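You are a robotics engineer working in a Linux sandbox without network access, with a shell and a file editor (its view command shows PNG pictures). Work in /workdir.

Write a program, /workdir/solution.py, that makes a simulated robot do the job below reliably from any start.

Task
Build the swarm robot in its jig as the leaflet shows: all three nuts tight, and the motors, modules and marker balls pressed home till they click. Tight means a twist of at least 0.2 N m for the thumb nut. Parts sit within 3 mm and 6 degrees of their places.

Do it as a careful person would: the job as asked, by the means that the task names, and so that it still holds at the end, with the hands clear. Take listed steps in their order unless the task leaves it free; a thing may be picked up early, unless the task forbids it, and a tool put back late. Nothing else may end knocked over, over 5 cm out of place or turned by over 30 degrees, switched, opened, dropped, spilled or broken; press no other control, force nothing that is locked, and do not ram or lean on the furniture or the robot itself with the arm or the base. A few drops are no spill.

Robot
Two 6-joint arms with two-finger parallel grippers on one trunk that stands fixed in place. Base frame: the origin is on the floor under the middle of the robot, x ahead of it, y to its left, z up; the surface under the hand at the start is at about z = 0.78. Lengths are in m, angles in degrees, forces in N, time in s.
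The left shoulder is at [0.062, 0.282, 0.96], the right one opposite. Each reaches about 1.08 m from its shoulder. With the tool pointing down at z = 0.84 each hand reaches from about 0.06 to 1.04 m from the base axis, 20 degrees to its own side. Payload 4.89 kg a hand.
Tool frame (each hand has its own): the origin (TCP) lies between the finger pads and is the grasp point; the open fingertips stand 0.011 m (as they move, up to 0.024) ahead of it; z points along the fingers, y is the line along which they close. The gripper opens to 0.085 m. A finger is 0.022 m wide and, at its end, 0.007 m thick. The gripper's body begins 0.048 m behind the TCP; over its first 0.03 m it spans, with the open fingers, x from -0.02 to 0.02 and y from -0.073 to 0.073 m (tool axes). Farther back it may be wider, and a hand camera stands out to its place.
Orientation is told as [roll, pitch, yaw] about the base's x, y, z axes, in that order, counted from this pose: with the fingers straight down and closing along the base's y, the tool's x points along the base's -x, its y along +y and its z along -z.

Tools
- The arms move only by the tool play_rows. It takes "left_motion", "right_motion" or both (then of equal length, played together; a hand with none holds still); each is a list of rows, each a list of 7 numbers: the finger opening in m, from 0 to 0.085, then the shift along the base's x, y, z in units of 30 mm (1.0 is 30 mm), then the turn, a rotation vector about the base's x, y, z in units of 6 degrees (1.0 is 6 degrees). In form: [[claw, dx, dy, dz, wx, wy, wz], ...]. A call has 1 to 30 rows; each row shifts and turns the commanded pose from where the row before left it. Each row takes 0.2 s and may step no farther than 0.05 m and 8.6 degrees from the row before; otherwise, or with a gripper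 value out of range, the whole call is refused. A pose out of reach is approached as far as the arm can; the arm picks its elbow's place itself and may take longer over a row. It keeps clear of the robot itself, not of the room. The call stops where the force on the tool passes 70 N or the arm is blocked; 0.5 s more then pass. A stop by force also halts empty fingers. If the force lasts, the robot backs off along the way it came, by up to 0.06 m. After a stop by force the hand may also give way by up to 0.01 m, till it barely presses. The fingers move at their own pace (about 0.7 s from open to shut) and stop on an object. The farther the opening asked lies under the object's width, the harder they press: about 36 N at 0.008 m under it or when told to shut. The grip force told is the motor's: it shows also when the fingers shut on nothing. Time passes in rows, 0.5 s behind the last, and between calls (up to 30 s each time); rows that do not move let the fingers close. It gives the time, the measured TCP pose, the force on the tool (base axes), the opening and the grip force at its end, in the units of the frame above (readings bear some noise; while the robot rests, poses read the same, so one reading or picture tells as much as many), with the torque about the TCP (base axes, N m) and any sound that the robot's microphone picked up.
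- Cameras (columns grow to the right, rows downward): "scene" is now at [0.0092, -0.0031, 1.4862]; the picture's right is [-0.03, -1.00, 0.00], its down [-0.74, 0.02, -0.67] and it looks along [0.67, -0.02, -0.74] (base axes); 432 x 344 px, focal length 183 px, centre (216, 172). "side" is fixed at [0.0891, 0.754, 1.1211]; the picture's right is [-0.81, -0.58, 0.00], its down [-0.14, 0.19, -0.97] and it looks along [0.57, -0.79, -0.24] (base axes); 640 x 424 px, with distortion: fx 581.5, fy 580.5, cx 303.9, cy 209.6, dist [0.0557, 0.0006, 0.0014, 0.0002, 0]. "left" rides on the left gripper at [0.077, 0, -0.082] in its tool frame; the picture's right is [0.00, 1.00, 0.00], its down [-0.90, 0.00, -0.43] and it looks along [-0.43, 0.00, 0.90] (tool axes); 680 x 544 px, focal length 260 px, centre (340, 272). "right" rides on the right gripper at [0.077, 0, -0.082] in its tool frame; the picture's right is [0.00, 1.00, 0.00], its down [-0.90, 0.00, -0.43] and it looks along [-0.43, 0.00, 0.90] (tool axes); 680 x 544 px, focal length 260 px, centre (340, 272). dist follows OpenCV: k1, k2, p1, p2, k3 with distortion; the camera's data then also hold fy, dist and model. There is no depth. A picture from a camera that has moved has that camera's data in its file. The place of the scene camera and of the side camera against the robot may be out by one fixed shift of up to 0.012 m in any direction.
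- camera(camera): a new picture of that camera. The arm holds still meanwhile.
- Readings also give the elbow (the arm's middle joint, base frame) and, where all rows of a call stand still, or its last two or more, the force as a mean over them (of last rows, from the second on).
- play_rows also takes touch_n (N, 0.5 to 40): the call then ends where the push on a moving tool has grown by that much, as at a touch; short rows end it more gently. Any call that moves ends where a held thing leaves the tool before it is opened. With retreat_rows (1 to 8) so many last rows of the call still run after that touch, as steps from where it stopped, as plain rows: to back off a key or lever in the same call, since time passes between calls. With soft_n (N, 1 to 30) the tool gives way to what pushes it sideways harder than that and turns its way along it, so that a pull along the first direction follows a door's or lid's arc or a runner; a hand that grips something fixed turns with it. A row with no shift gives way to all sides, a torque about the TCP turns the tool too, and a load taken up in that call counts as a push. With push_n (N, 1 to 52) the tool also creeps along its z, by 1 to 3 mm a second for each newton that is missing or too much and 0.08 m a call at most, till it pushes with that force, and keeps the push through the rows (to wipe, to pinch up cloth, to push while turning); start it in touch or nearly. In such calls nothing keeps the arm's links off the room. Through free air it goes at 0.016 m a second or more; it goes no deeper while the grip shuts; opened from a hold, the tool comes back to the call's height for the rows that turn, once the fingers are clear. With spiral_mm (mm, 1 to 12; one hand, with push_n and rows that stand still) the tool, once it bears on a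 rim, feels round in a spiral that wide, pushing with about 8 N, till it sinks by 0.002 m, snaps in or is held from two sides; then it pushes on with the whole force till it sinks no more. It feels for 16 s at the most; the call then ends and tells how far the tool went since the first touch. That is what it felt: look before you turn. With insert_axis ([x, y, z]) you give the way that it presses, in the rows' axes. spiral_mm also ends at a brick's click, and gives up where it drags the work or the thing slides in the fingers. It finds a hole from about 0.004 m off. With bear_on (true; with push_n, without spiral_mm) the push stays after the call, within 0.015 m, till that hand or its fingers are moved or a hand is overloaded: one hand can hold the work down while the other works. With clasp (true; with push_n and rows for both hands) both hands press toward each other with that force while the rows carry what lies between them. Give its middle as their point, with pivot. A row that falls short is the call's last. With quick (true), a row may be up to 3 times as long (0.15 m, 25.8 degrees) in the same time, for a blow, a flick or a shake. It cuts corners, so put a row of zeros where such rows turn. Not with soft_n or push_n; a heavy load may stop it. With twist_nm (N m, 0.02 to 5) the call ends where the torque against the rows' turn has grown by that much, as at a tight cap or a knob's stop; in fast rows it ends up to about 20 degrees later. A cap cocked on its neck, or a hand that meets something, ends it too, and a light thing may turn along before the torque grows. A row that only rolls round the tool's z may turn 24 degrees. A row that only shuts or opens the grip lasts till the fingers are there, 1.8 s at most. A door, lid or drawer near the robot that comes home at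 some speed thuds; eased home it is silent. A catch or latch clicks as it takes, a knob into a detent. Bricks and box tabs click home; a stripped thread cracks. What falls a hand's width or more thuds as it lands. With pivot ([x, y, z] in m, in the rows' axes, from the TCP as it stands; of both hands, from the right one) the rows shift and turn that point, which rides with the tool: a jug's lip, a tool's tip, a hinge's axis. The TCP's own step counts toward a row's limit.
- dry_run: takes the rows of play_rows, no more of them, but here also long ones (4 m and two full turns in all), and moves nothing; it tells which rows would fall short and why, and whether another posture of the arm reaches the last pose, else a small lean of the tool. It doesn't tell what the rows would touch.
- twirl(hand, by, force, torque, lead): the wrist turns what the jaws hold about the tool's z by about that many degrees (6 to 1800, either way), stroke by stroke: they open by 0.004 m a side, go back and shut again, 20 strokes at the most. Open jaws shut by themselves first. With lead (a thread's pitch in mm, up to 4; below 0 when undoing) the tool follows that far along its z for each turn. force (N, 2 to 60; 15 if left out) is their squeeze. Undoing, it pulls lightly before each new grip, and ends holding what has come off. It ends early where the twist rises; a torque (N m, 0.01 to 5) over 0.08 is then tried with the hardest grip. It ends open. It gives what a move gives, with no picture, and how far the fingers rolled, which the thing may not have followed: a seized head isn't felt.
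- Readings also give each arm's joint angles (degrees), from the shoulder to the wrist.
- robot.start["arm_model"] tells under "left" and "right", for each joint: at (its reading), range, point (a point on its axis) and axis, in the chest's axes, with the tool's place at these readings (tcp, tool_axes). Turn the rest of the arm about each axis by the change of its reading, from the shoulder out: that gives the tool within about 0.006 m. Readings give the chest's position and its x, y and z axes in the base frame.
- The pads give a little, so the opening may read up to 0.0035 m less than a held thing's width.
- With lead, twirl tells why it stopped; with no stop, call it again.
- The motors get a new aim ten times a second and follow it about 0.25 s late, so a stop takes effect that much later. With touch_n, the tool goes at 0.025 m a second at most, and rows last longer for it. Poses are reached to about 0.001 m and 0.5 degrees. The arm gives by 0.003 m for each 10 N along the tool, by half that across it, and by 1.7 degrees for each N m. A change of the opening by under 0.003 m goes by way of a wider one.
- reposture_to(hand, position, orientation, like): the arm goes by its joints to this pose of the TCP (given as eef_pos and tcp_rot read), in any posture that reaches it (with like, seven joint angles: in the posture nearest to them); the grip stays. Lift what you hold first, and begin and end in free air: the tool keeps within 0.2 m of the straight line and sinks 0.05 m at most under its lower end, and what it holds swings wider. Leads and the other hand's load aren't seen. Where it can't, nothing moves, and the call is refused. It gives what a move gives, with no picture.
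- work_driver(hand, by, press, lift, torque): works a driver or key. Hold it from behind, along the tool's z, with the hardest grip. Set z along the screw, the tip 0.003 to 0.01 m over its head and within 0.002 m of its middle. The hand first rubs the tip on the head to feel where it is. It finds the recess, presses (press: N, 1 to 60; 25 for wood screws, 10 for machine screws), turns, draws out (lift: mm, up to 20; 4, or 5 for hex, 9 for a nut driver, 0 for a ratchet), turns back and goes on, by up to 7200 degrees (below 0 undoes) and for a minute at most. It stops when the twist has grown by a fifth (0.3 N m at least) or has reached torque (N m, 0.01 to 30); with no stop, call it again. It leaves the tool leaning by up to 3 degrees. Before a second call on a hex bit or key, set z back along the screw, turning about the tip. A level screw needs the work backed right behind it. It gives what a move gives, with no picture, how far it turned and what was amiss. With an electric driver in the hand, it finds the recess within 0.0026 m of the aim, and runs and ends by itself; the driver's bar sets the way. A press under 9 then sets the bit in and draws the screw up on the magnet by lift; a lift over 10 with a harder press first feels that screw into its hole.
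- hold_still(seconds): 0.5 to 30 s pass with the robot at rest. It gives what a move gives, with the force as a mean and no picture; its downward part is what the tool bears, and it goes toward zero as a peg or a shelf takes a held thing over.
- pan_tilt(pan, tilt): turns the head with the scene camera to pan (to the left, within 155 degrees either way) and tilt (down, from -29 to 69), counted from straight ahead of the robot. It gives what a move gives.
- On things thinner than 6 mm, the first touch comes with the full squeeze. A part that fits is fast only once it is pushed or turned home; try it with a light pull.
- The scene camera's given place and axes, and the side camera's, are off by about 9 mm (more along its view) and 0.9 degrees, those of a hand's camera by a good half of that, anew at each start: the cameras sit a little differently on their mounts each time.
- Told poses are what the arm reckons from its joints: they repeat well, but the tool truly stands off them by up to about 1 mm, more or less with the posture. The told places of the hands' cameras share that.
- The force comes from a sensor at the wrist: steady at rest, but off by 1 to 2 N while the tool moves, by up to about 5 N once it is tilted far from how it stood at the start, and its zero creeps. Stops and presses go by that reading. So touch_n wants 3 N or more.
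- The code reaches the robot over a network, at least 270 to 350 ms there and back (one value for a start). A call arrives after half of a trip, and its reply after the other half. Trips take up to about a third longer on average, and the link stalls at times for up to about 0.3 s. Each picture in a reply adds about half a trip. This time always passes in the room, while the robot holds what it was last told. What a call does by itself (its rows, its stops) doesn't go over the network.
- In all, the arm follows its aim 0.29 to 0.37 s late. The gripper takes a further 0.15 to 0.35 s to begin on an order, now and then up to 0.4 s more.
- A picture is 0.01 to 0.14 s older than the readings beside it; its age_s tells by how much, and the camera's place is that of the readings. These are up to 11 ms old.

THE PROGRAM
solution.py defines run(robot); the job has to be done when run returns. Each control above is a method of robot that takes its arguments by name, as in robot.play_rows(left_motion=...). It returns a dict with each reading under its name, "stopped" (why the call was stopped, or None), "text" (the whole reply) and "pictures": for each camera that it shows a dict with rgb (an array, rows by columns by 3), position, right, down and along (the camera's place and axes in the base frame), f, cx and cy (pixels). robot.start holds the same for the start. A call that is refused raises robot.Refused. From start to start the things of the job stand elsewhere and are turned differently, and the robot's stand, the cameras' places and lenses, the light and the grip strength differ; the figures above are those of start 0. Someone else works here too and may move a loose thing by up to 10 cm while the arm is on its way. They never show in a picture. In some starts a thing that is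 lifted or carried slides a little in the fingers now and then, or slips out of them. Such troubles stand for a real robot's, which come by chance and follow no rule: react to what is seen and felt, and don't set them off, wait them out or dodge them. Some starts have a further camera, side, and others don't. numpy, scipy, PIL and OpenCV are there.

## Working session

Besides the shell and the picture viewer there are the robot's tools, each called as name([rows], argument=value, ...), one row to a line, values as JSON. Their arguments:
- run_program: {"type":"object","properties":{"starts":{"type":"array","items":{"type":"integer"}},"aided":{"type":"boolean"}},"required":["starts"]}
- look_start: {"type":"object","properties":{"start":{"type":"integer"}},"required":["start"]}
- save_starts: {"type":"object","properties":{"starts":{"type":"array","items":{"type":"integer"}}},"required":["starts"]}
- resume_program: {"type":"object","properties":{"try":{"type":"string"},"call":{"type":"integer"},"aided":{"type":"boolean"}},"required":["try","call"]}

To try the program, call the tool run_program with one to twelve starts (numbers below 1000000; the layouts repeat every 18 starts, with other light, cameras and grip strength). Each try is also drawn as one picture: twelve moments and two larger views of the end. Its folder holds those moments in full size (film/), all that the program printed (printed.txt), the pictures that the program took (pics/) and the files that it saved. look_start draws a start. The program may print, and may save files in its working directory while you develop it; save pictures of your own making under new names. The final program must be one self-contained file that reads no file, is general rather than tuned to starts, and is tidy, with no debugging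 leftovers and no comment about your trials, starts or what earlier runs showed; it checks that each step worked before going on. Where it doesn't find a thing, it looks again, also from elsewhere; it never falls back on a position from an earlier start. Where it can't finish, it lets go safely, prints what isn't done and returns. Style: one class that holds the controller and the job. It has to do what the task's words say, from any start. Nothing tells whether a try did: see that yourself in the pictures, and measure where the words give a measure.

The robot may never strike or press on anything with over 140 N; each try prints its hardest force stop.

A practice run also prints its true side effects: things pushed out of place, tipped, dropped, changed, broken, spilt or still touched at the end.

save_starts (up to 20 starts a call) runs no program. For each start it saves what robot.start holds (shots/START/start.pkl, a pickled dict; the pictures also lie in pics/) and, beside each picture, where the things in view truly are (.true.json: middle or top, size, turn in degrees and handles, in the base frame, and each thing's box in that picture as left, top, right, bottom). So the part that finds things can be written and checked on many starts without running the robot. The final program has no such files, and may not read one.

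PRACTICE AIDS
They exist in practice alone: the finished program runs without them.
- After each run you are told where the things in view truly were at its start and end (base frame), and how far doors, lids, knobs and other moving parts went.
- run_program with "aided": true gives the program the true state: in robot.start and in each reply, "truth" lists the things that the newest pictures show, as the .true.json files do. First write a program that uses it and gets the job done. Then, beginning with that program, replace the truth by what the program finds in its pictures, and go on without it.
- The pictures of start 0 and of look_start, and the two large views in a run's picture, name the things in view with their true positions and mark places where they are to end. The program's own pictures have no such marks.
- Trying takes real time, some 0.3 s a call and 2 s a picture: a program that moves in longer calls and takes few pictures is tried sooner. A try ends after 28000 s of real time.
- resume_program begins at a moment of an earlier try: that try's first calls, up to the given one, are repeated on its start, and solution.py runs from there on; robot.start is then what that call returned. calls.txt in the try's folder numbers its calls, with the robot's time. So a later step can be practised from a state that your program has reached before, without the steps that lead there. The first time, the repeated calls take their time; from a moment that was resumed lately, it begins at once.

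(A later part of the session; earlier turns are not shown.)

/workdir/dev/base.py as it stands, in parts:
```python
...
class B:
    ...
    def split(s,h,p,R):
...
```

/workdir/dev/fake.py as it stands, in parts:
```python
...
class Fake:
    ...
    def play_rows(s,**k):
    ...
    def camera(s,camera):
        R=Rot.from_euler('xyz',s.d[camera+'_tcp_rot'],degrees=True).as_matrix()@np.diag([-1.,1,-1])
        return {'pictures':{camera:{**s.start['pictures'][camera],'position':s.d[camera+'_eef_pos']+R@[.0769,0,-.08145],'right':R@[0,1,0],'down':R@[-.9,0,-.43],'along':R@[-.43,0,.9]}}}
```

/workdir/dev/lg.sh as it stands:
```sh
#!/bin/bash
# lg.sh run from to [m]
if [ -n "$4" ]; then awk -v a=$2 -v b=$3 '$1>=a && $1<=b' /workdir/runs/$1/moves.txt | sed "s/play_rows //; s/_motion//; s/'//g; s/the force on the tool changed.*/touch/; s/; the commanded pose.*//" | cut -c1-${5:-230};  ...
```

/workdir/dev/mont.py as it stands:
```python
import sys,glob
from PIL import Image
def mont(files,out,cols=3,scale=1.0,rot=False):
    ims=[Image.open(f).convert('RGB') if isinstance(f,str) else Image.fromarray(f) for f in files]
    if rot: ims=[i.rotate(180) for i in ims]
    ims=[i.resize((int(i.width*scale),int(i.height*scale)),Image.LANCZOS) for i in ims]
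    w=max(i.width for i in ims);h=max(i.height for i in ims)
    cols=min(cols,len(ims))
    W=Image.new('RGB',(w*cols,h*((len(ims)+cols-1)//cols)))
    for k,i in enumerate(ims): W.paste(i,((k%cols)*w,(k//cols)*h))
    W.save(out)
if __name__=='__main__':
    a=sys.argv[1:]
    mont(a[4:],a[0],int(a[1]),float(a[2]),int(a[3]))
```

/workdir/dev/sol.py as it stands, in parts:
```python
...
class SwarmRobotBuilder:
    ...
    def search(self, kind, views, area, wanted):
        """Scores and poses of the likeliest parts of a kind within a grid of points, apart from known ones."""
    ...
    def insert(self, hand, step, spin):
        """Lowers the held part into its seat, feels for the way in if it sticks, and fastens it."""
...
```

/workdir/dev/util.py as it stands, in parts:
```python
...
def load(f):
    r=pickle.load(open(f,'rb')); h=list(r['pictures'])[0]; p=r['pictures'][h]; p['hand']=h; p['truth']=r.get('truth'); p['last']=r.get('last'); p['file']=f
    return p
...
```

```bash
cd /workdir && for r in runs/011_* runs/012_*; do echo $r; grep -E "push_n|snap" $r/moves.txt | python3 -c "
import sys,re
o=[]
for l in sys.stdin:
    n=l.split()[0]; F=re.search(r'F (\[[^\]]*\])',l).group(1).replace(' ','')
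    o.append(n+('S' if 'spiral' in l else 'P' if 'push_n' in l else 'T')+('*' if 'snap' in l else '')+F)
print(' '.join(o[:14]))"; done
```

```text
runs/011_start0
101T*[-1.0,-1.0,0.8] 129P[-4.9,-2.8,26.0] 181T*[-0.7,-0.4,-1.0] 439P*[-3.0,1.1,23.0] 466P[-3.6,-14.5,15.0]
runs/011_start12
101T*[0.0,-0.7,0.5] 128T*[0.0,0.0,-0.2] 235S[1.7,-0.6,0.8] 405P*[-5.1,2.6,21.2] 433P*[-1.5,-2.6,21.4] 459T*[-0.1,-1.3,-0.4] 486T*[0.1,0.3,2.4] 512T*[-0.2,0.4,1.6]
runs/011_start13
95T*[0.4,0.4,-1.7] 122T*[-0.4,-0.7,-0.9] 151S[0.2,3.0,9.3] 205S[-1.4,0.8,1.2] 376P*[-3.7,4.1,24.8] 404P*[-5.5,-3.3,24.8] 432T*[0.5,-0.3,1.8] 460P*[-4.2,11.8,10.6] 486T*[0.0,0.8,1.7]
runs/011_start14
95T*[0.2,0.0,-0.8] 133T*[0.6,0.0,0.7] 161S[1.6,-0.5,0.7] 259S[1.9,0.5,1.2] 390P*[-6.1,2.7,24.5]
runs/011_start15
96P*[-7.8,3.0,24.2]
runs/011_start20
87T*[0.4,-0.1,-0.7] 114T*[-1.5,-1.6,-0.2] 413P*[-4.3,3.4,21.8] 506P*[-4.4,-3.1,23.5] 535P[3.1,-1.1,18.5]
runs/011_start4
95T*[-1.0,0.2,-0.2] 122T*[-0.1,-1.1,-1.1] 150S[0.3,0.7,1.2] 204S[-0.2,-0.4,0.2] 231S[1.0,-0.6,0.9] 405P*[-5.5,2.1,24.6] 433P*[-5.1,-3.5,24.0] 460P[2.7,-14.4,20.6] 617T*[-0.5,-0.9,-0.5] 782T*[-0.5,-0.3,2.8]
runs/011_start5
96P[-5.6,1.9,24.0] 148T*[-1.0,-0.4,-1.0] 197T*[-0.3,0.8,-1.0] 329S[-0.6,-0.6,6.6] 433P*[-4.7,1.8,20.2] 461P*[-8.4,-4.5,22.8] 489P[-1.9,0.3,9.9] 646T*[-1.6,0.2,-0.6]
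runs/011_start9
101T*[0.1,-0.3,-1.5] 128T*[-0.1,-0.3,1.0] 233S[1.3,-0.6,0.6] 366P*[-3.6,3.1,22.7] 394P*[-4.6,-2.8,23.2] 421P[0.6,1.9,10.6] 433T*[0.8,-0.3,3.1] 434P[0.0,-2.7,36.2] 458T*[0.9,0.2,2.3] 484T*[0.7,0.5,3.7]
runs/012_start0
101T*[-0.2,-0.3,0.8] 129P[-4.2,-2.4,25.4] 184T*[0.3,-0.6,-0.8] 212S[-0.5,2.2,1.1] 456P*[-4.6,-3.4,23.9] 484P*[-4.1,-0.1,24.8] 511T*[1.0,-0.3,1.2] 537T*[0.6,-0.5,1.0] 583T*[1.1,-0.9,0.8]
runs/012_start1
110P*[-4.0,3.2,15.4] 139P*[-6.4,-2.8,24.2] 169S[0.8,0.4,-0.4] 225S[-0.2,-0.1,1.6] 259S[-0.2,0.0,1.5] 293S[-0.4,-0.1,1.2] 327S[-0.6,3.5,0.2] 361S[-0.4,0.2,1.4] 395S[0.3,0.7,0.2] 429S[-0.3,-0.1,1.8] 463S[0.4,3.4,0.5] 497S[0.7,1.3,0.8] 558S[1.1,0.1,-0.6] 586S[-8.5,-4.2,7.4]
runs/012_start11
95T*[0.3,-0.4,1.0] 122T*[-0.1,0.7,-0.4] 202S[0.6,-0.2,0.7] 249S[-1.1,1.5,0.2] 413P*[-5.1,-2.5,24.8] 441P*[-5.1,0.5,24.6] 468T*[-0.3,0.4,0.8] 494T*[-0.3,1.0,0.5] 520T*[0.0,0.6,0.7]
runs/012_start14
115T*[0.2,0.1,-0.3] 144P*[-5.8,6.7,24.3] 172S[4.1,3.3,7.6] 413P*[-6.2,0.7,24.6] 462P*[-4.8,-3.8,25.1] 490T*[-0.4,0.0,-1.4] 517T*[-0.2,-0.8,1.3] 543T*[0.1,-0.5,1.3]
runs/012_start15
95T*[0.0,0.0,-1.8] 122T*[-1.2,-1.7,-0.8] 227S[-5.1,-4.2,8.9] 389P*[-5.3,2.0,24.8] 440P*[-6.5,3.3,23.9] 468T*[0.0,-0.7,0.1] 494T*[-0.8,-0.4,-1.0] 520T*[-0.7,-0.1,-0.2]
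runs/012_start20
93T*[0.2,0.0,-1.6] 120T*[-0.7,-0.4,1.5] 180S[-1.0,6.3,5.8] 363S[1.9,-0.5,0.6] 576P*[-6.2,2.8,25.1] 626P*[-4.8,3.1,24.2] 654T*[0.2,-0.5,2.3] 682T*[0.2,-0.2,2.3] 710T*[0.3,-0.3,1.4]
runs/012_start4
95T*[-0.8,0.0,-1.3] 122T*[0.5,-0.5,-1.4] 204S[0.6,0.1,1.4] 345S[3.2,-0.7,0.7] 395P*[-6.0,2.7,24.2] 424P*[-5.0,-3.4,25.9] 451T*[0.6,-0.5,0.3] 477T*[0.1,0.0,0.1] 503T*[-0.7,-1.1,-0.6]
runs/012_start5
96P[-6.0,2.0,23.8] 150T*[0.5,0.1,0.2] 177T*[-1.4,-0.8,1.3] 284S[0.9,0.3,0.7] 312S[-0.7,-1.0,0.4] 427P*[-5.0,-0.6,23.7] 456P*[-4.9,-3.9,24.5] 484T*[-0.2,-0.5,0.6] 535T*[1.5,-0.7,0.4] 562T*[1.7,0.1,-0.2]
runs/012_start7
103P[-4.3,-3.0,24.3] 158P[-5.7,2.7,24.6] 212P[-4.7,3.5,24.4] 266P[-3.6,3.1,24.6] 320P*[-5.8,4.3,25.4] 348T*[-1.5,-0.5,-0.3] 404S[0.8,-0.6,1.2] 457S[0.6,0.5,1.1] 600P*[-6.7,3.8,24.9] 629P*[-5.1,-1.3,25.0] 656T*[0.0,-0.7,1.1] 703T*[-0.2,-0.9,0.0] 729T*[0.6,-0.8,1.4]
runs/012_start8
109T*[0.9,0.5,-1.9] 136T*[0.5,0.2,-1.0] 164S[1.7,-0.7,0.8] 356S[-0.2,0.0,1.3] 386P*[-7.5,1.5,25.6] 415P*[-4.3,-1.0,24.7] 445T*[-0.4,0.0,1.2] 495T*[-0.9,0.4,0.7] 522T*[-1.0,-0.1,-0.6]
```

```bash
cd /workdir && sed -n 100,108p runs/012_start7/calls.txt | cut -c1-200; cat > solution.py <<'E'
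def run(robot):
    def show(tag,r):
        t=[q for q in r.get('truth') or [] if q['name'] in('gear motor','robot chassis')]
        print(tag,r['right_eef_pos'],r['right_force'],r['right_grip_width'],r.get('heard'),(r['stopped'] or '')[:30])
    def cam():
        r=robot.camera(camera='right'); print([(q['name'][:5],q['centre'],q.get('turn',q.get('yaw')),q['tilt']) for q in r['truth'] if q['name'] in('gear motor','robot chassis')])
    show('start',robot.start); cam()
    for i in range(26):
        r=robot.play_rows(right_motion=[[0.011,0,0,0.7/30,0,0,0]]+[[0.011,0,0,0,0,0,0]]*2); show('up%d'%i,r)
        if r['right_eef_pos'][2]>0.842 and abs(r['right_force'][2])<1.5: break
    cam()
    r=robot.play_rows(right_motion=[[0.011,0,0,-2/30,0,0,0]]*6,touch_n=4); show('down',r); cam()
    for i in range(14):
        r=robot.play_rows(right_motion=[[0.011,0,0,0.7/30,0,0,0]]+[[0.011,0,0,0,0,0,0]]*2); show('up%d'%i,r)
        if r['right_eef_pos'][2]>0.842 and abs(r['right_force'][2])<1.5: break
    cam()
E
```

```text
100 198.7 s camera
101 200.4 s play_rows
102 203.0 s play_rows
103 205.1 s play_rows
104 206.9 s play_rows
105 208.6 s play_rows
106 210.2 s play_rows
107 213.9 s play_rows
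108 214.2 s camera
```

resume_program(try="012_start7", call=103, aided=true)

```text
start 7: the program ran to its end; ended at 259 s after 35 calls; force stops 0; side effects: bot motor red is still touched; picture: runs/013_start7/film.png
truly, at the start (base frame, m): battery pack middle [0.752, 0.349, 0.8], turned 113.0 degrees; spacer middle [0.599, 0.424, 0.807], turned 162.0 degrees; spacer middle [0.749, -0.01, 0.807], turned -131.0 degrees; spacer middle [0.651, 0.422, 0.807], turned 162.0 degrees; circuit board middle [0.63, -0.155, 0.82], turned -90.0 degrees; gear motor middle [0.644, 0.168, 0.805], turned -141.0 degrees; gear motor middle [0.698, -0.426, 0.796], turned 142.0 degrees; thumb nut middle [0.722, 0.142, 0.796], turned 33.0 degrees; thumb nut middle [0.715, 0.426, 0.796], turned 87.0 degrees; thumb nut middle [0.518, 0.297, 0.796], turned -19.0 degrees; radio module middle [0.521, 0.451, 0.794], turned 14.0 degrees; sensor module middle [0.633, -0.354, 0.803], turned -164.0 degrees; marker ball middle [0.586, -0.416, 0.793], turned -107.0 degrees; marker ball middle [0.755, -0.295, 0.802], turned -50.0 degrees; marker ball middle [0.486, -0.218, 0.789], turned -74.0 degrees; robot chassis middle [0.63, 0.03, 0.823], turned -90.0 degrees
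truly, at the end (base frame, m): battery pack middle [0.752, 0.349, 0.8], turned 113.0 degrees; spacer middle [0.599, 0.424, 0.807], turned 162.0 degrees; spacer middle [0.749, -0.01, 0.807], turned -131.0 degrees; spacer middle [0.651, 0.422, 0.807], turned 162.0 degrees; circuit board middle [0.63, -0.155, 0.82], turned -90.0 degrees; gear motor middle [0.609, 0.077, 0.821], turned -90.0 degrees; gear motor middle [0.698, -0.426, 0.796], turned 142.0 degrees; thumb nut middle [0.722, 0.142, 0.796], turned 33.0 degrees; thumb nut middle [0.715, 0.426, 0.796], turned 87.0 degrees; thumb nut middle [0.518, 0.297, 0.796], turned -20.0 degrees; radio module middle [0.521, 0.451, 0.794], turned 14.0 degrees; sensor module middle [0.633, -0.354, 0.803], turned -164.0 degrees; marker ball middle [0.586, -0.416, 0.793], turned -107.0 degrees; marker ball middle [0.755, -0.295, 0.802], turned -50.0 degrees; marker ball middle [0.486, -0.218, 0.789], turned -74.0 degrees; robot chassis middle [0.63, 0.03, 0.823], turned -90.0 degrees
start [0.6089, 0.0744, 0.8378] [-4.3, -3.0, 24.3] 0.02 None 
[('gear ', [0.609, 0.077, 0.816], -90.0, 0), ('gear ', [0.698, -0.426, 0.796], 142.0, 12), ('robot', [0.63, 0.03, 0.823], -90.0, 0)]
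up0 [0.6093, 0.0745, 0.8379] [-2.8, -0.1, 22.8] 0.02 None 
up1 [0.6094, 0.0746, 0.8379] [-2.4, -0.3, 22.7] 0.02 None 
up2 [0.6095, 0.0746, 0.8377] [-0.3, 0.5, 20.4] 0.02 None 
up3 [0.6095, 0.0746, 0.8377] [0.2, 0.6, 18.7] 0.02 None 
up4 [0.6095, 0.0745, 0.8377] [0.3, 0.7, 18.7] 0.02 None 
up5 [0.6095, 0.0745, 0.8377] [0.8, 1.1, 16.5] 0.02 None 
up6 [0.6095, 0.0745, 0.8377] [0.9, 1.3, 14.3] 0.02 None 
up7 [0.6095, 0.0745, 0.8377] [1.3, 1.2, 14.3] 0.02 None 
up8 [0.6095, 0.0744, 0.8377] [1.4, 1.5, 12.2] 0.02 None 
up9 [0.6095, 0.0744, 0.8378] [2.0, 1.7, 10.0] 0.02 None 
up10 [0.6095, 0.0743, 0.8378] [2.1, 2.0, 10.2] 0.02 None 
up11 [0.6094, 0.0744, 0.8378] [2.2, -0.1, 8.2] 0.02 None 
up12 [0.6094, 0.0744, 0.8378] [2.4, 0.1, 6.1] 0.02 None 
up13 [0.6094, 0.0744, 0.8378] [2.5, 0.0, 5.9] 0.02 None 
up14 [0.609, 0.0741, 0.8378] [-0.1, 0.3, 4.2] 0.02 None 
up15 [0.6091, 0.0742, 0.8379] [0.6, 0.7, 3.1] 0.02 None 
up16 [0.609, 0.0742, 0.8379] [0.6, 1.1, 0.9] 0.02 None 
up17 [0.609, 0.0742, 0.838] [0.6, 1.1, 1.2] 0.02 None 
up18 [0.6088, 0.0739, 0.839] [0.0, 0.4, 0.6] 0.02 None 
up19 [0.6088, 0.0739, 0.8395] [-0.5, 0.6, -0.4] 0.02 None 
up20 [0.6088, 0.0742, 0.8403] [0.4, 0.2, -0.5] 0.02 None 
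up21 [0.6089, 0.074, 0.8411] [0.7, 0.6, 0.2] 0.02 None 
up22 [0.6089, 0.074, 0.8411] [0.5, 0.5, 0.4] 0.02 None 
up23 [0.609, 0.0741, 0.8418] [0.7, 0.4, 0.0] 0.02 None 
up24 [0.609, 0.074, 0.8428] [0.9, 0.3, 0.2] 0.02 None 
[('gear ', [0.609, 0.077, 0.821], -90.0, 0), ('gear ', [0.698, -0.426, 0.796], 142.0, 12), ('robot', [0.63, 0.03, 0.823], -90.0, 0)]
down [0.6091, 0.0738, 0.8382] [0.8, -0.2, 0.9] 0.02 None stopped in row 5 (right hand):
[('gear ', [0.609, 0.077, 0.817], -90.0, 0), ('gear ', [0.698, -0.426, 0.796], 142.0, 12), ('robot', [0.63, 0.03, 0.823], -90.0, 0)]
up0 [0.609, 0.074, 0.8398] [0.6, -0.6, 0.1] 0.02 None 
up1 [0.609, 0.074, 0.8398] [0.8, -0.5, 0.4] 0.02 None 
up2 [0.6089, 0.0739, 0.8405] [0.1, 0.3, 0.1] 0.02 None 
up3 [0.6091, 0.074, 0.8417] [0.2, -0.1, -0.8] 0.02 None 
up4 [0.6089, 0.0739, 0.8423] [-0.2, -0.3, -0.3] 0.02 None 
[('gear ', [0.609, 0.077, 0.821], -90.0, 0), ('gear ', [0.698, -0.426, 0.796], 142.0, 12), ('robot', [0.63, 0.03, 0.823], -90.0, 0)]
```

```bash
cd /workdir && for r in runs/011_* runs/012_*; do grep -E "push_n|snap" $r/moves.txt | grep " g 0.0\(2 \|19\|20\)" | python3 -c "
import sys,re
o=[]
for l in sys.stdin:
    n=l.split()[0]; z=re.search(r'\} \[[^,]*,[^,]*, ([^\]]*)\]',l).group(1)
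    o.append(n+('S' if 'spiral' in l else 'P' if 'push_n' in l else 'T')+('*' if 'snap' in l else '')+('L' if 'left_m' in l else 'R')+' '+z)
print('$r',' | '.join(o[:14]))"; done; python3 - <<'E'
import sys; sys.path.insert(0,'dev')
import pickle,cv2,numpy as np
ims=[]
for f in ('runs/012_start7/w_0100.pkl','runs/012_start7/w_0317.pkl'):
    d=pickle.load(open(f,'rb')); im=cv2.imdecode(d['png'],1)[:,:,::-1]; ims.append(cv2.resize(im[200:460,210:470],None,fx=2.4,fy=2.4,interpolation=cv2.INTER_CUBIC))
cv2.imwrite('dev/o.png',np.hstack(ims))
E
ls runs/013_start7/pics | head
```

```text
runs/011_start0 101T*L 0.8386 | 129PR 0.8382 | 181T*L 0.8381
runs/011_start12 101T*L 0.8377 | 128T*R 0.8385
runs/011_start13 95T*L 0.8403 | 122T*R 0.8398
runs/011_start14 95T*L 0.8382 | 133T*R 0.839
runs/011_start15 96P*L 0.8387
runs/011_start20 87T*L 0.8384 | 114T*R 0.8379
runs/011_start4 95T*L 0.8375 | 122T*R 0.8386
runs/011_start5 96PL 0.8372 | 148T*L 0.8394 | 197T*L 0.8392
runs/011_start9 101T*L 0.8387 | 128T*R 0.8395
runs/012_start0 101T*L 0.8399 | 129PR 0.8385 | 184T*R 0.8394
runs/012_start1 110P*L 0.8397 | 139P*R 0.8397
runs/012_start11 95T*L 0.8378 | 122T*R 0.8387
runs/012_start14 115T*L 0.8386 | 144P*L 0.8376
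runs/012_start15 95T*L 0.8394 | 122T*R 0.8386
runs/012_start20 93T*L 0.8386 | 120T*R 0.839
runs/012_start4 95T*L 0.8385 | 122T*R 0.8391
runs/012_start5 96PL 0.8374 | 150T*L 0.8393 | 177T*R 0.8384
runs/012_start7 103PR 0.8377 | 158PL 0.8382 | 212PL 0.8385 | 266PL 0.8385 | 320P*L 0.8387 | 348T*R 0.8405
runs/012_start8 109T*L 0.8383 | 136T*R 0.8383
129_right.json
129_right.png
158_right.json
158_right.png
160_right.json
160_right.png
167_right.json
167_right.png
```

View /workdir/dev/o.png

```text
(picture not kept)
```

```bash
cd /workdir && cat > solution.py <<'E'
def run(robot):
    def show(tag,r):
        print(tag,r['right_eef_pos'],r['right_force'],r['right_grip_width'],r.get('heard'),(r['stopped'] or '')[:30])
    def cam():
        r=robot.camera(camera='right'); print([(q['centre'],q['tilt']) for q in r['truth'] if q['name'] in('gear motor',)][:1])
    def go(o,dz,n,**k): return robot.play_rows(right_motion=[[o,0,0,dz/30/n,0,0,0]]*n,**k)
    show('ease',go(.011,11,6))
    show('open',go(.024,0,3))
    show('feel cradle',go(.024,-5,12,touch_n=3))
    show('feel cradle2',go(.024,-1.5,3))
    show('up',go(.024,5,4)); cam()
    show('close',go(.011,0,3))
    show('push',go(.011,0,5,push_n=26)); cam()
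E
```

```text
(no output)
```

resume_program(try="012_start7", call=103, aided=true)

```text
start 7: the program ran to its end; ended at 220 s after 9 calls; force stops 0; side effects: bot motor red is still touched; picture: runs/014_start7/film.png
truly, at the start (base frame, m): battery pack middle [0.752, 0.349, 0.8], turned 113.0 degrees; spacer middle [0.599, 0.424, 0.807], turned 162.0 degrees; spacer middle [0.749, -0.01, 0.807], turned -131.0 degrees; spacer middle [0.651, 0.422, 0.807], turned 162.0 degrees; circuit board middle [0.63, -0.155, 0.82], turned -90.0 degrees; gear motor middle [0.644, 0.168, 0.805], turned -141.0 degrees; gear motor middle [0.698, -0.426, 0.796], turned 142.0 degrees; thumb nut middle [0.722, 0.142, 0.796], turned 33.0 degrees; thumb nut middle [0.715, 0.426, 0.796], turned 87.0 degrees; thumb nut middle [0.518, 0.297, 0.796], turned -19.0 degrees; radio module middle [0.521, 0.451, 0.794], turned 14.0 degrees; sensor module middle [0.633, -0.354, 0.803], turned -164.0 degrees; marker ball middle [0.586, -0.416, 0.793], turned -107.0 degrees; marker ball middle [0.755, -0.295, 0.802], turned -50.0 degrees; marker ball middle [0.486, -0.218, 0.789], turned -74.0 degrees; robot chassis middle [0.63, 0.03, 0.823], turned -90.0 degrees
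truly, at the end (base frame, m): battery pack middle [0.752, 0.349, 0.8], turned 113.0 degrees; spacer middle [0.599, 0.424, 0.807], turned 162.0 degrees; spacer middle [0.749, -0.01, 0.807], turned -131.0 degrees; spacer middle [0.651, 0.422, 0.807], turned 162.0 degrees; circuit board middle [0.63, -0.155, 0.82], turned -90.0 degrees; gear motor middle [0.609, 0.077, 0.816], turned -91.0 degrees; gear motor middle [0.698, -0.426, 0.796], turned 142.0 degrees; thumb nut middle [0.722, 0.142, 0.796], turned 33.0 degrees; thumb nut middle [0.715, 0.426, 0.796], turned 87.0 degrees; thumb nut middle [0.518, 0.297, 0.796], turned -20.0 degrees; radio module middle [0.521, 0.451, 0.794], turned 14.0 degrees; sensor module middle [0.633, -0.354, 0.803], turned -164.0 degrees; marker ball middle [0.586, -0.416, 0.793], turned -107.0 degrees; marker ball middle [0.755, -0.295, 0.802], turned -50.0 degrees; marker ball middle [0.486, -0.218, 0.789], turned -74.0 degrees; robot chassis middle [0.63, 0.03, 0.823], turned -90.0 degrees
ease [0.6093, 0.0744, 0.8381] [0.9, 2.2, 5.1] 0.02 None 
open [0.6093, 0.0743, 0.8382] [1.2, 0.5, 0.9] 0.024 None 
feel cradle [0.6094, 0.0744, 0.8379] [0.7, 0.7, 1.8] 0.0244 None stopped in row 3 (right hand):
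feel cradle2 [0.6089, 0.0744, 0.8377] [0.5, -0.4, 4.6] 0.0244 None 
up [0.6086, 0.0741, 0.8412] [1.0, 0.2, -0.1] 0.024 None 
[([0.609, 0.077, 0.816], 0)]
close [0.6086, 0.0742, 0.8413] [1.2, 0.4, 0.3] 0.02 None 
push [0.6088, 0.0742, 0.8413] [-4.3, -3.6, 24.6] 0.02 snap 
[([0.609, 0.077, 0.816], 0)]
```

```bash
cd /workdir
grep -h -B3 -A1 "AIM OFF" runs/012_start{7,15,20}/log.txt | cut -c1-120 | grep -E "AIM|plan|gripped"; grep -n STEP runs/012_start20/log.txt | cut -d: -f2 | tr '\n' ';'; echo; dev/lg.sh 012_start20 318 570 | cut -c1-110
```

```text
74 AIM OFF (1.1 -2.2 -1.8)
74 AIM OFF (2.1 0.5 -2.1)
70 AIM OFF (1.8 2.5 0.1)
598 gripped 13.20 (0.0 0.1 -0.5)
610 AIM OFF (-1.5 0.2 2.6)
76 STEP red motor t=138 cpu=44;102 STEP blue motor t=183 cpu=45;130 STEP battery t=242 cpu=46;189 STEP spacer t=361 cpu=50;215 STEP spacer t=409 cpu=52;262 STEP spacer t=501 cpu=58;288 STEP circuit board t=551 cpu=61;316 STEP thumb nut t=608 cpu=63;405 STEP thumb nut t=927 cpu=70;528 STEP thumb nut t=1317 cpu=84;557 STEP radio module t=1531 cpu=85;586 STEP sensor module t=1581 cpu=87;636 STEP marker ball t=1680 cpu=90;664 STEP marker ball t=1739 cpu=92;692 STEP marker ball t=1798 cpu=94;
322 locate 0.60 thumb nut at (121.8 35.8 17.5) err (0.0 0.5 -0.4) tilt 0/0
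322 plan left cost 3.20 0.00 lean 0 roll 7 spread 16 255
325 last look 0.08 (-0.3 0.5 -0.0) err (21.7 -50.0 -0.4) tilt 0/0
325 SETBACK it is no longer where it was
332 refit 0.69 (0.1 -0.1 -0.3 -0.0) err (0.3 -0.4 -1.3) tilt 0/0
332 refit 0.51 (-0.1 0.1 0.2 -0.0) err (-0.1 -0.0 -0.6) tilt 0/0
338 locate 0.11 thumb nut at (131.0 39.5 21.9) err (32.6 -46.7 5.8) tilt 100/0
338 stock 0.63 thumb nut at (99.8 86.9 17.0) err (-0.1 0.6 -0.9) tilt 0/0
338 SETBACK it is not where it was
344 refit 0.68 (-0.0 -0.1 0.2 -0.0) err (0.3 -0.5 -1.1) tilt 0/0
344 refit 0.50 (0.0 -0.1 0.2 0.1) err (-0.1 -0.1 -0.2) tilt 0/0
350 locate 0.62 thumb nut at (99.6 86.7 17.2) err (-0.3 0.4 -0.7) tilt 0/0
350 plan left cost 8.83 4.50 lean 0 roll -110 spread 16 105
353 last look 0.54 (-0.3 -0.4 0.0) err (-0.5 -0.0 -0.7) tilt 0/0
356 gripped 24.80 (-0.6 0.0 -0.5)
360 in hand 0.01 (0.0 0.0 0.0 0.0 0.0 -0.0) err (-0.2 0.3 3.1) tilt 0/0
360 refit 0.65 (0.2 0.2 0.1 -0.0) err (0.5 -0.2 -1.0) tilt 0/0
361 height 13.12 
362 height 8.72 
363 height 8.72 
364 SETBACK it does not go in
366 in hand 0.03 (0.0 0.1 0.0 0.0 -0.0 -0.0) err (-0.0 -0.5 2.9) tilt 0/1
368 set down (0.6 -0.1 2.9)
376 refit 0.68 (-0.5 -0.1 -0.1 0.2) err (-0.0 -0.3 -1.1) tilt 0/0
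376 refit 0.51 (0.1 0.0 0.0 -0.1) err (0.6 0.0 -0.2) tilt 0/0
382 locate 0.60 thumb nut at (-47.4 132.0 17.4) err (-0.3 0.5 -0.5) tilt 0/0
382 plan left cost 2.45 0.00 lean 0 roll -43 spread 16 15
384 last look 0.53 (0.1 -0.4 0.0) err (-0.3 0.2 -0.5) tilt 0/0
387 gripped 25.50 (-0.4 -0.3 0.1)
391 in hand 0.41 (0.1 0.0 0.1 0.0 0.0 -0.0) err (0.1 -0.1 -0.2) tilt 0/0
391 refit 0.62 (-0.3 -0.2 -0.2 0.0) err (-0.4 -0.5 -1.3) tilt 0/0
392 height 13.42 
393 height 5.62 
405 refit 0.64 (0.3 0.7 0.0 -0.0) err (-0.0 0.1 -1.2) tilt 0/0
405 refit 0.63 (0.2 -0.6 -0.0 -0.2) err (-0.2 -0.1 -0.3) tilt 0/0
405 inspect [0.56 0.25] (-0.1 0.5 -0.5) 0.05 err (0.1 -0.1 -0.3) tilt 0/0
405 STEP thumb nut t=927 cpu=70
412 locate 0.56 thumb nut at (-140.4 -9.4 11.4) err (-0.2 0.1 -0.1) tilt 42/42
412 plan left cost 20.16 10.38 lean 42 roll -155 spread 16 345
414 last look 0.48 (0.2 0.1 -0.0) err (-0.1 0.2 -0.1) tilt 42/42
417 gripped 26.00 (0.1 -0.7 0.1)
420 SETBACK it slipped out of the fingers
426 refit 0.69 (0.2 -0.2 -0.0 -0.0) err (0.1 -0.0 -1.3) tilt 0/0
426 refit 0.52 (-0.1 0.4 0.1 0.1) err (-0.2 0.2 -0.3) tilt 0/0
433 locate 0.23 thumb nut at (-95.0 -24.7 18.8) err (9.7 -0.2 0.9) tilt 15/0
433 stock 0.60 thumb nut at (-103.7 -24.9 17.5) err (0.5 -0.4 -0.4) tilt 0/0
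433 SETBACK it is not where it was
439 refit 0.69 (-0.1 0.0 0.3 0.0) err (0.0 -0.0 -1.0) tilt 0/0
439 refit 0.54 (-0.0 -0.1 -0.0 -0.1) err (-0.3 0.2 -0.1) tilt 0/0
445 locate 0.57 thumb nut at (-103.7 -24.9 17.4) err (0.6 -0.4 -0.5) tilt 0/0
445 plan left cost 92.43 48.25 lean 15 roll 15 spread 16 DETOUR (-84.0 -132.0 17.8)
447 last look 0.53 (0.5 -0.0 0.0) err (1.0 -0.4 -0.5) tilt 0/0
450 gripped 25.50 (-0.3 0.4 -0.1)
454 in hand 0.38 (-0.0 -0.0 -0.1 -0.0 -0.0 0.0) err (0.9 0.4 -0.7) tilt 0/1
456 set down (-0.2 -0.1 -0.2)
465 locate 0.64 thumb nut at (-84.8 -132.0 17.4) err (-0.4 0.5 -0.6) tilt 0/0
465 plan right cost 2.85 0.00 lean 0 roll 21 spread 16 330
468 last look 0.29 (1.6 0.9 0.0) err (1.1 1.4 -0.6) tilt 0/0
471 gripped 26.00 (0.3 -0.5 0.0)
474 SETBACK it slipped out of the fingers
482 refit 0.69 (0.0 -0.0 -0.2 0.0) err (0.0 -0.0 -1.2) tilt 0/0
482 refit 0.54 (0.1 0.1 0.2 0.1) err (-0.2 0.2 0.0) tilt 0/0
490 locate 0.04 thumb nut at (-13.9 -84.4 21.4) err (53.4 37.7 5.0) tilt 90/0
490 stock 0.57 thumb nut at (-67.2 -123.2 17.3) err (0.1 0.3 -0.6) tilt 0/0
490 SETBACK it is not where it was
497 refit 0.68 (0.1 0.1 -0.0 -0.0) err (0.1 0.0 -1.2) tilt 0/0
497 refit 0.55 (0.0 0.1 0.3 -0.0) err (-0.1 0.3 0.3) tilt 0/0
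503 locate 0.59 thumb nut at (-67.4 -123.2 17.4) err (-0.1 0.3 -0.6) tilt 0/0
503 plan right cost 15.31 0.00 lean 0 roll 54 spread 8 240
506 last look 0.29 (0.9 1.7 0.0) err (0.8 2.1 -0.6) tilt 0/0
509 gripped 25.50 (0.3 -0.0 0.1)
513 in hand 0.17 (-0.2 -0.0 -0.2 -0.0 -0.0 -0.0) err (0.7 0.0 -0.6) tilt 0/1
514 height 14.60 
515 height 4.90 
528 refit 0.62 (0.3 0.1 0.1 0.0) err (0.5 0.1 -1.2) tilt 0/0
528 refit 0.63 (0.1 -0.3 -0.2 -0.1) err (0.3 0.1 0.1) tilt 0/0
528 inspect [0.54 0.26] (-0.1 0.2 -1.1) 0.03 err (0.7 -0.3 -0.5) tilt 0/0
528 STEP thumb nut t=1317 cpu=84
534 locate 0.61 thumb nut at (-150.7 182.4 8.3) err (0.3 -0.1 -0.6) tilt 0/0
534 plan left cost 5.51 0.00 lean 0 roll -1 spread 16 135
536 last look 0.61 (-0.1 0.0 0.0) err (0.2 -0.1 -0.6) tilt 0/0
539 gripped 24.80 (0.1 -0.4 -0.3)
543 in hand 0.46 (-0.2 -0.0 -0.2 0.0 -0.0 0.0) err (0.1 0.2 -0.4) tilt 0/1
543 refit 0.64 (-0.5 -0.3 -0.1 0.0) err (-0.0 -0.1 -1.3) tilt 0/0
544 height 14.45 
545 height 5.05 
557 refit 0.66 (0.4 0.1 -0.4 -0.0) err (0.4 -0.1 -1.7) tilt 0/0
557 refit 0.62 (-0.0 0.3 0.9 0.0) err (0.2 0.2 0.5) tilt 0/0
557 inspect [0.57 0.30] (-0.2 0.0 -1.5) 0.03 err (0.0 -0.2 -0.5) tilt 0/0
557 STEP radio module t=1531 cpu=85
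564 locate 0.58 radio module at (82.1 136.8 25.7) err (0.2 -0.5 -0.8) tilt 0/0
564 plan left cost 4.06 0.00 lean 0 roll -88 spread 16 0
566 last look 0.47 (-0.2 0.2 -0.0) err (-0.1 -0.3 -0.8) tilt 0/0
569 gripped 13.20 (0.2 -0.1 -0.8)
```

```bash
cd /workdir && cat > dev/stats.py <<'E'
import sys,glob,re,collections,numpy as np
S=collections.defaultdict(lambda:collections.defaultdict(list))
vec=lambda s:[float(x) for x in s.split()]
for f in sorted(sum((glob.glob(f'/workdir/runs/{p}*/log.txt') for p in sys.argv[1:]),[])):
    kind=None; lasth=None
    for l in open(f):
        w=l.split()
        if len(w)<2: continue
        if w[1]=='STEP': kind=l.split(' t=')[0].split()[-1]
        if not kind: continue
        e=re.search(r'err \(([^)]*)\)',l); e=e and vec(e.group(1))
        if w[1]=='height': lasth=float(w[2])
        if w[1]=='inspect':
            m=re.search(r'\[([^\]]*)\] \(([^)]*)\) (\S+)',l); o=vec(m.group(2))
            S['inspect score'][kind].append(max(vec(m.group(1)))); S['inspect z'][kind].append(o[2]); S['inspect xy'][kind].append(np.hypot(*o[:2])); S['inspect tilt'][kind].append(float(m.group(3)))
            if lasth is not None: S['last height'][kind].append(lasth); lasth=None
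        if w[1]=='locate' and float(w[2])>.37:
            S['locate score'][kind].append(float(w[2]))
            if e: S['locate ez'][kind].append(e[2]); S['locate exy'][kind].append(np.hypot(*e[:2]))
        if w[1]=='last':
            S['last look score'][kind].append(float(w[3]))
            if e and np.hypot(*e[:2])<8: S['last look exy'][kind].append(np.hypot(*e[:2]))
        if w[1]=='in':
            S['in hand score'][kind].append(float(w[3]))
            if e: S['in hand ez'][kind].append(e[2]); S['in hand exy'][kind].append(np.hypot(*e[:2]))
        if w[1]=='refit':
            S['refit score'][kind].append(float(w[2]))
            if e: S['refit ez'][kind].append(e[2]); S['refit exy'][kind].append(np.hypot(*e[:2]))
K='motor battery spacer board nut module ball'.split()
print(' '*16+''.join('%-17s'%k for k in K))
for q in sorted(S):
    p='%.2f' if 'score' in q else '%.1f'
    print('%-16s'%q+''.join('%-17s'%('/'.join(p%x for x in np.percentile(S[q][k],(0,50,100))) if S[q][k] else '') for k in K))
E
python3 dev/stats.py 012; cat dev/data.py | sed -n 1,200p | grep -n "def \|^import\|^from"; grep -h "in hand 0.[012]" runs/012_*/log.txt -H | cut -c10-120
```

```text
                motor            battery          spacer           board            nut              module           ball             
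in hand exy     0.1/0.6/1.8      0.0/0.6/1.0      0.1/0.9/2.4      0.1/0.4/1.2      0.0/0.4/1.8      0.1/0.4/1.8      0.1/0.6/1.9      
in hand ez      -1.9/-0.4/2.0    -1.4/-0.7/2.8    -1.3/0.2/2.9     -1.5/-0.3/0.5    -1.1/-0.1/3.3    -1.4/-0.4/3.4    -1.4/-0.1/1.3    
in hand score   0.09/0.52/0.71   0.48/0.56/0.61   0.09/0.34/0.60   0.05/0.62/0.65   0.01/0.41/0.60   0.03/0.36/0.65   0.04/0.38/0.50   
inspect score   0.51/0.56/0.62   0.71/0.78/0.79   0.51/0.60/0.68   0.62/0.67/0.69   0.50/0.55/0.58   0.51/0.56/0.62   0.41/0.46/0.52   
inspect tilt    0.0/0.2/0.4      0.3/0.6/0.8      0.0/0.1/0.2      0.1/0.2/0.3      0.0/0.1/0.1      0.1/0.2/0.3      0.0/0.2/0.3      
inspect xy      0.0/0.1/0.4      0.2/0.8/2.0      0.1/0.5/0.9      0.4/0.7/1.3      0.2/0.4/1.1      0.1/0.4/0.8      0.0/0.1/0.3      
inspect z       -0.2/0.3/0.5     0.0/0.4/0.6      -0.1/0.2/0.5     -2.2/-0.7/-0.1   -1.8/-0.8/0.6    -0.3/0.4/0.8     0.4/0.8/1.4      
last height     -1.2/0.2/1.4     -0.2/0.4/1.2     -2.6/0.2/1.3     -3.4/-0.2/0.5    4.4/5.6/6.5      -1.0/-0.0/3.4    -0.9/0.6/1.4     
last look exy   0.1/0.6/1.6      0.1/0.5/0.9      0.0/0.7/1.8      0.1/0.6/1.3      0.1/0.6/2.2      0.1/0.5/2.3      0.1/0.6/1.7      
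last look score 0.05/0.59/0.68   0.57/0.64/0.70   0.18/0.50/0.78   0.12/0.62/0.66   0.08/0.50/0.67   0.29/0.55/0.70   0.11/0.41/0.71   
locate exy      0.0/0.6/1.6      0.2/0.7/1.3      0.1/0.6/1.3      0.1/0.4/1.2      0.1/0.6/1.3      0.1/0.5/1.3      0.1/0.7/1.4      
locate ez       -1.5/-0.1/2.8    -1.6/-0.9/2.1    -1.2/0.1/2.8     -1.4/-0.8/-0.3   -0.8/-0.1/3.0    -1.2/-0.6/2.5    -1.1/0.1/1.0     
locate score    0.48/0.61/0.68   0.64/0.74/0.78   0.48/0.61/0.67   0.66/0.68/0.72   0.53/0.61/0.65   0.40/0.59/0.68   0.40/0.53/0.65   
refit exy       0.1/0.6/2.2      0.2/0.5/1.1      0.1/0.8/1.7      0.1/0.9/1.4      0.0/0.5/1.7      0.0/0.6/2.0      0.0/0.5/1.7      
refit ez        -1.3/-0.6/2.1    -1.2/-0.8/2.3    -1.5/-0.3/2.4    -0.5/0.1/2.1     -1.7/-0.4/4.5    -1.5/-0.5/4.3    -1.9/-0.4/2.5    
refit score     0.49/0.62/0.71   0.60/0.65/0.72   0.58/0.67/0.73   0.49/0.53/0.57   0.50/0.64/0.73   0.45/0.66/0.72   0.47/0.65/0.75   
1:import sys,glob,pickle,json,os,re,time
3:from sol import *
4:from mont import mont
6:def rundir(s): return sorted(d for d in glob.glob(f'/workdir/runs/*_start{s}') if os.path.exists(d+'/mount.pkl') and glob.glob(d+'/v_*close*'))[-1]
7:def views(s,tag):
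14:def truth(s):
19:def jig(s):
24:def gain(d,h): return white_balance(cv2.imread(f'{d}/pics/000_{h}.png')[...,::-1])
25:def tile(v,c,r,size,things=(),txt=None,sp=None):
34:def seeing(V,c,n=4,m=20):
37:from fake import Fake
39:def err(name,pose,T):
45:def builder(s):
49:def wview(f):
51:def wviews(run,a,b):
53:def wbuilder(run,v):
59:def tr(v,name): return [np.array(t['centre'])*1000 for t in v.truth if t['name']==name]
start0/log.txt:99 in hand 0.27 (0.0 -0.0 0.0 0.0 -0.0 -0.0) err (0.1 -1.0 0.6) tilt 0/2
start0/log.txt:453 in hand 0.03 (0.0 -0.0 0.0 0.0 0.0 -0.0) err (0.0 -0.2 3.4) tilt 1/1
start0/log.txt:561 in hand 0.20 (0.1 0.0 0.0 -0.0 -0.0 -0.0) err (0.0 -0.6 0.0) tilt 0/5
start1/log.txt:136 in hand 0.19 (0.1 0.0 0.1 -0.0 -0.0 0.0) err (0.2 -0.5 1.4) tilt 0/3
start1/log.txt:194 in hand 0.20 (0.1 0.0 0.1 -0.0 -0.0 0.0) err (1.2 -1.0 0.1) tilt 0/1
start1/log.txt:290 in hand 0.29 (0.1 -0.0 0.1 -0.0 -0.0 0.0) err (-0.8 -0.8 2.8) tilt 0/0
start1/log.txt:324 in hand 0.11 (0.0 -0.0 0.0 -0.0 0.0 0.0) err (1.5 -1.6 2.6) tilt 0/0
start1/log.txt:330 in hand 0.10 (0.0 -0.0 -0.0 0.0 0.0 0.0) err (1.7 -1.7 2.2) tilt 0/0
start1/log.txt:392 in hand 0.25 (0.2 -0.0 0.1 0.0 0.0 -0.0) err (-0.2 -1.5 2.2) tilt 0/0
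start1/log.txt:398 in hand 0.27 (0.2 -0.0 0.1 -0.0 0.0 -0.0) err (0.1 -1.2 2.6) tilt 0/1
start1/log.txt:460 in hand 0.09 (0.0 -0.0 0.0 0.0 0.0 0.0) err (0.7 -1.4 2.9) tilt 0/0
start1/log.txt:466 in hand 0.11 (0.0 -0.0 0.0 0.0 0.0 0.0) err (1.8 -1.4 2.9) tilt 0/0
start1/log.txt:528 in hand 0.21 (0.1 -0.0 0.1 0.0 0.0 0.0) err (1.0 -1.8 1.0) tilt 0/0
start1/log.txt:555 in hand 0.24 (-0.1 -0.0 -0.1 0.0 0.0 -0.0) err (-0.1 -0.3 2.1) tilt 0/1
start1/log.txt:740 in hand 0.28 (-0.1 0.0 -0.1 -0.0 -0.0 0.0) err (0.2 0.4 2.4) tilt 0/0
start1/log.txt:769 in hand 0.19 (-0.0 -0.0 -0.0 0.0 0.0 -0.0) err (0.3 -0.4 2.2) tilt 0/1
start11/log.txt:360 in hand 0.29 (0.2 -0.0 0.1 -0.0 0.0 -0.0) err (-0.2 -0.4 -0.2) tilt 0/2
start11/log.txt:466 in hand 0.26 (0.1 0.0 0.1 -0.0 -0.0 0.0) err (0.6 0.1 0.1) tilt 0/0
start11/log.txt:492 in hand 0.26 (0.1 0.1 0.1 -0.0 -0.0 0.0) err (-0.2 0.3 -1.0) tilt 0/1
start14/log.txt:141 in hand 0.19 (0.1 0.0 0.1 0.0 -0.1 0.0) err (0.7 0.5 -1.4) tilt 0/2
start14/log.txt:197 in hand 0.22 (-0.1 -0.0 -0.0 -0.0 0.0 -0.0) err (0.4 0.0 -0.7) tilt 0/0
start14/log.txt:223 in hand 0.25 (-0.0 -0.0 -0.0 0.0 0.0 -0.0) err (0.1 -0.4 -0.8) tilt 0/0
start14/log.txt:270 in hand 0.20 (-0.0 -0.0 -0.0 -0.0 -0.0 -0.0) err (0.4 -0.3 -0.6) tilt 0/0
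start14/log.txt:410 in hand 0.24 (0.0 0.0 0.0 -0.0 0.0 0.0) err (0.3 -0.5 -1.4) tilt 0/0
start14/log.txt:515 in hand 0.29 (0.1 0.0 0.1 -0.0 -0.0 0.0) err (-0.6 0.0 -0.1) tilt 0/0
start15/log.txt:172 in hand 0.29 (0.1 0.1 0.1 -0.0 -0.0 0.0) err (0.7 0.2 0.5) tilt 0/1
start15/log.txt:198 in hand 0.24 (-0.1 0.0 -0.0 0.0 0.0 -0.0) err (0.8 0.1 0.0) tilt 0/0
start15/log.txt:224 in hand 0.21 (0.0 0.1 0.0 0.0 -0.0 -0.0) err (0.6 -0.1 -0.1) tilt 0/1
start15/log.txt:386 in hand 0.28 (-0.1 0.1 -0.1 -0.0 -0.0 0.0) err (0.4 -0.1 0.2) tilt 0/0
start20/log.txt:118 in hand 0.16 (-0.3 0.0 -0.2 -0.0 0.1 0.0) err (-0.1 -0.3 0.5) tilt 0/2
start20/log.txt:204 in hand 0.25 (0.0 -0.0 0.0 0.0 -0.0 -0.0) err (-0.3 -0.3 -1.3) tilt 0/0
start20/log.txt:304 in hand 0.05 (-0.2 0.2 0.2 -0.0 -0.1 -0.0) err (0.1 0.2 -1.5) tilt 0/0
start20/log.txt:360 in hand 0.01 (0.0 0.0 0.0 0.0 0.0 -0.0) err (-0.2 0.3 3.1) tilt 0/0
start20/log.txt:366 in hand 0.03 (0.0 0.1 0.0 0.0 -0.0 -0.0) err (-0.0 -0.5 2.9) tilt 0/1
start20/log.txt:513 in hand 0.17 (-0.2 -0.0 -0.2 -0.0 -0.0 -0.0) err (0.7 0.0 -0.6) tilt 0/1
start20/log.txt:602 in hand 0.03 (-0.0 -0.0 -0.0 0.0 -0.0 -0.0) err (-0.3 -0.2 0.1) tilt 0/0
start20/log.txt:652 in hand 0.07 (-0.1 0.0 -0.1 -0.0 -0.0 0.0) err (0.1 0.2 -0.0) tilt 0/0
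start20/log.txt:680 in hand 0.13 (-0.1 0.0 -0.1 -0.0 0.0 -0.0) err (0.1 0.8 -0.1) tilt 1/1
start20/log.txt:708 in hand 0.04 (-0.0 0.1 -0.0 -0.0 0.0 -0.0) err (0.5 -0.3 -1.4) tilt 1/0
start5/log.txt:229 in hand 0.26 (0.1 -0.0 0.1 0.0 -0.0 -0.0) err (1.0 -0.1 0.1) tilt 0/0
start5/log.txt:281 in hand 0.29 (0.0 -0.0 -0.0 0.0 0.0 -0.0) err (1.1 -0.6 -0.7) tilt 0/0
start5/log.txt:424 in hand 0.22 (-0.0 0.0 -0.0 -0.0 -0.0 0.0) err (1.2 -1.4 -0.4) tilt 0/0
start5/log.txt:453 in hand 0.26 (-0.1 -0.0 -0.1 0.0 -0.0 -0.0) err (-0.4 -0.3 -0.7) tilt 0/0
start8/log.txt:134 in hand 0.09 (-0.1 0.1 -0.1 0.0 -0.0 0.0) err (-0.6 0.2 -0.9) tilt 0/0
start8/log.txt:188 in hand 0.24 (0.0 0.0 0.0 -0.0 -0.0 0.0) err (0.1 0.3 -0.3) tilt 0/0
start8/log.txt:214 in hand 0.26 (-0.1 0.0 -0.1 0.0 0.0 -0.0) err (0.3 0.6 -0.8) tilt 0/0
start8/log.txt:240 in hand 0.23 (0.1 -0.0 0.1 0.0 -0.0 -0.0) err (1.1 0.6 -0.3) tilt 0/0
start8/log.txt:493 in hand 0.29 (-0.1 -0.1 -0.1 0.0 -0.0 -0.0) err (0.5 0.6 -0.2) tilt 0/0
```

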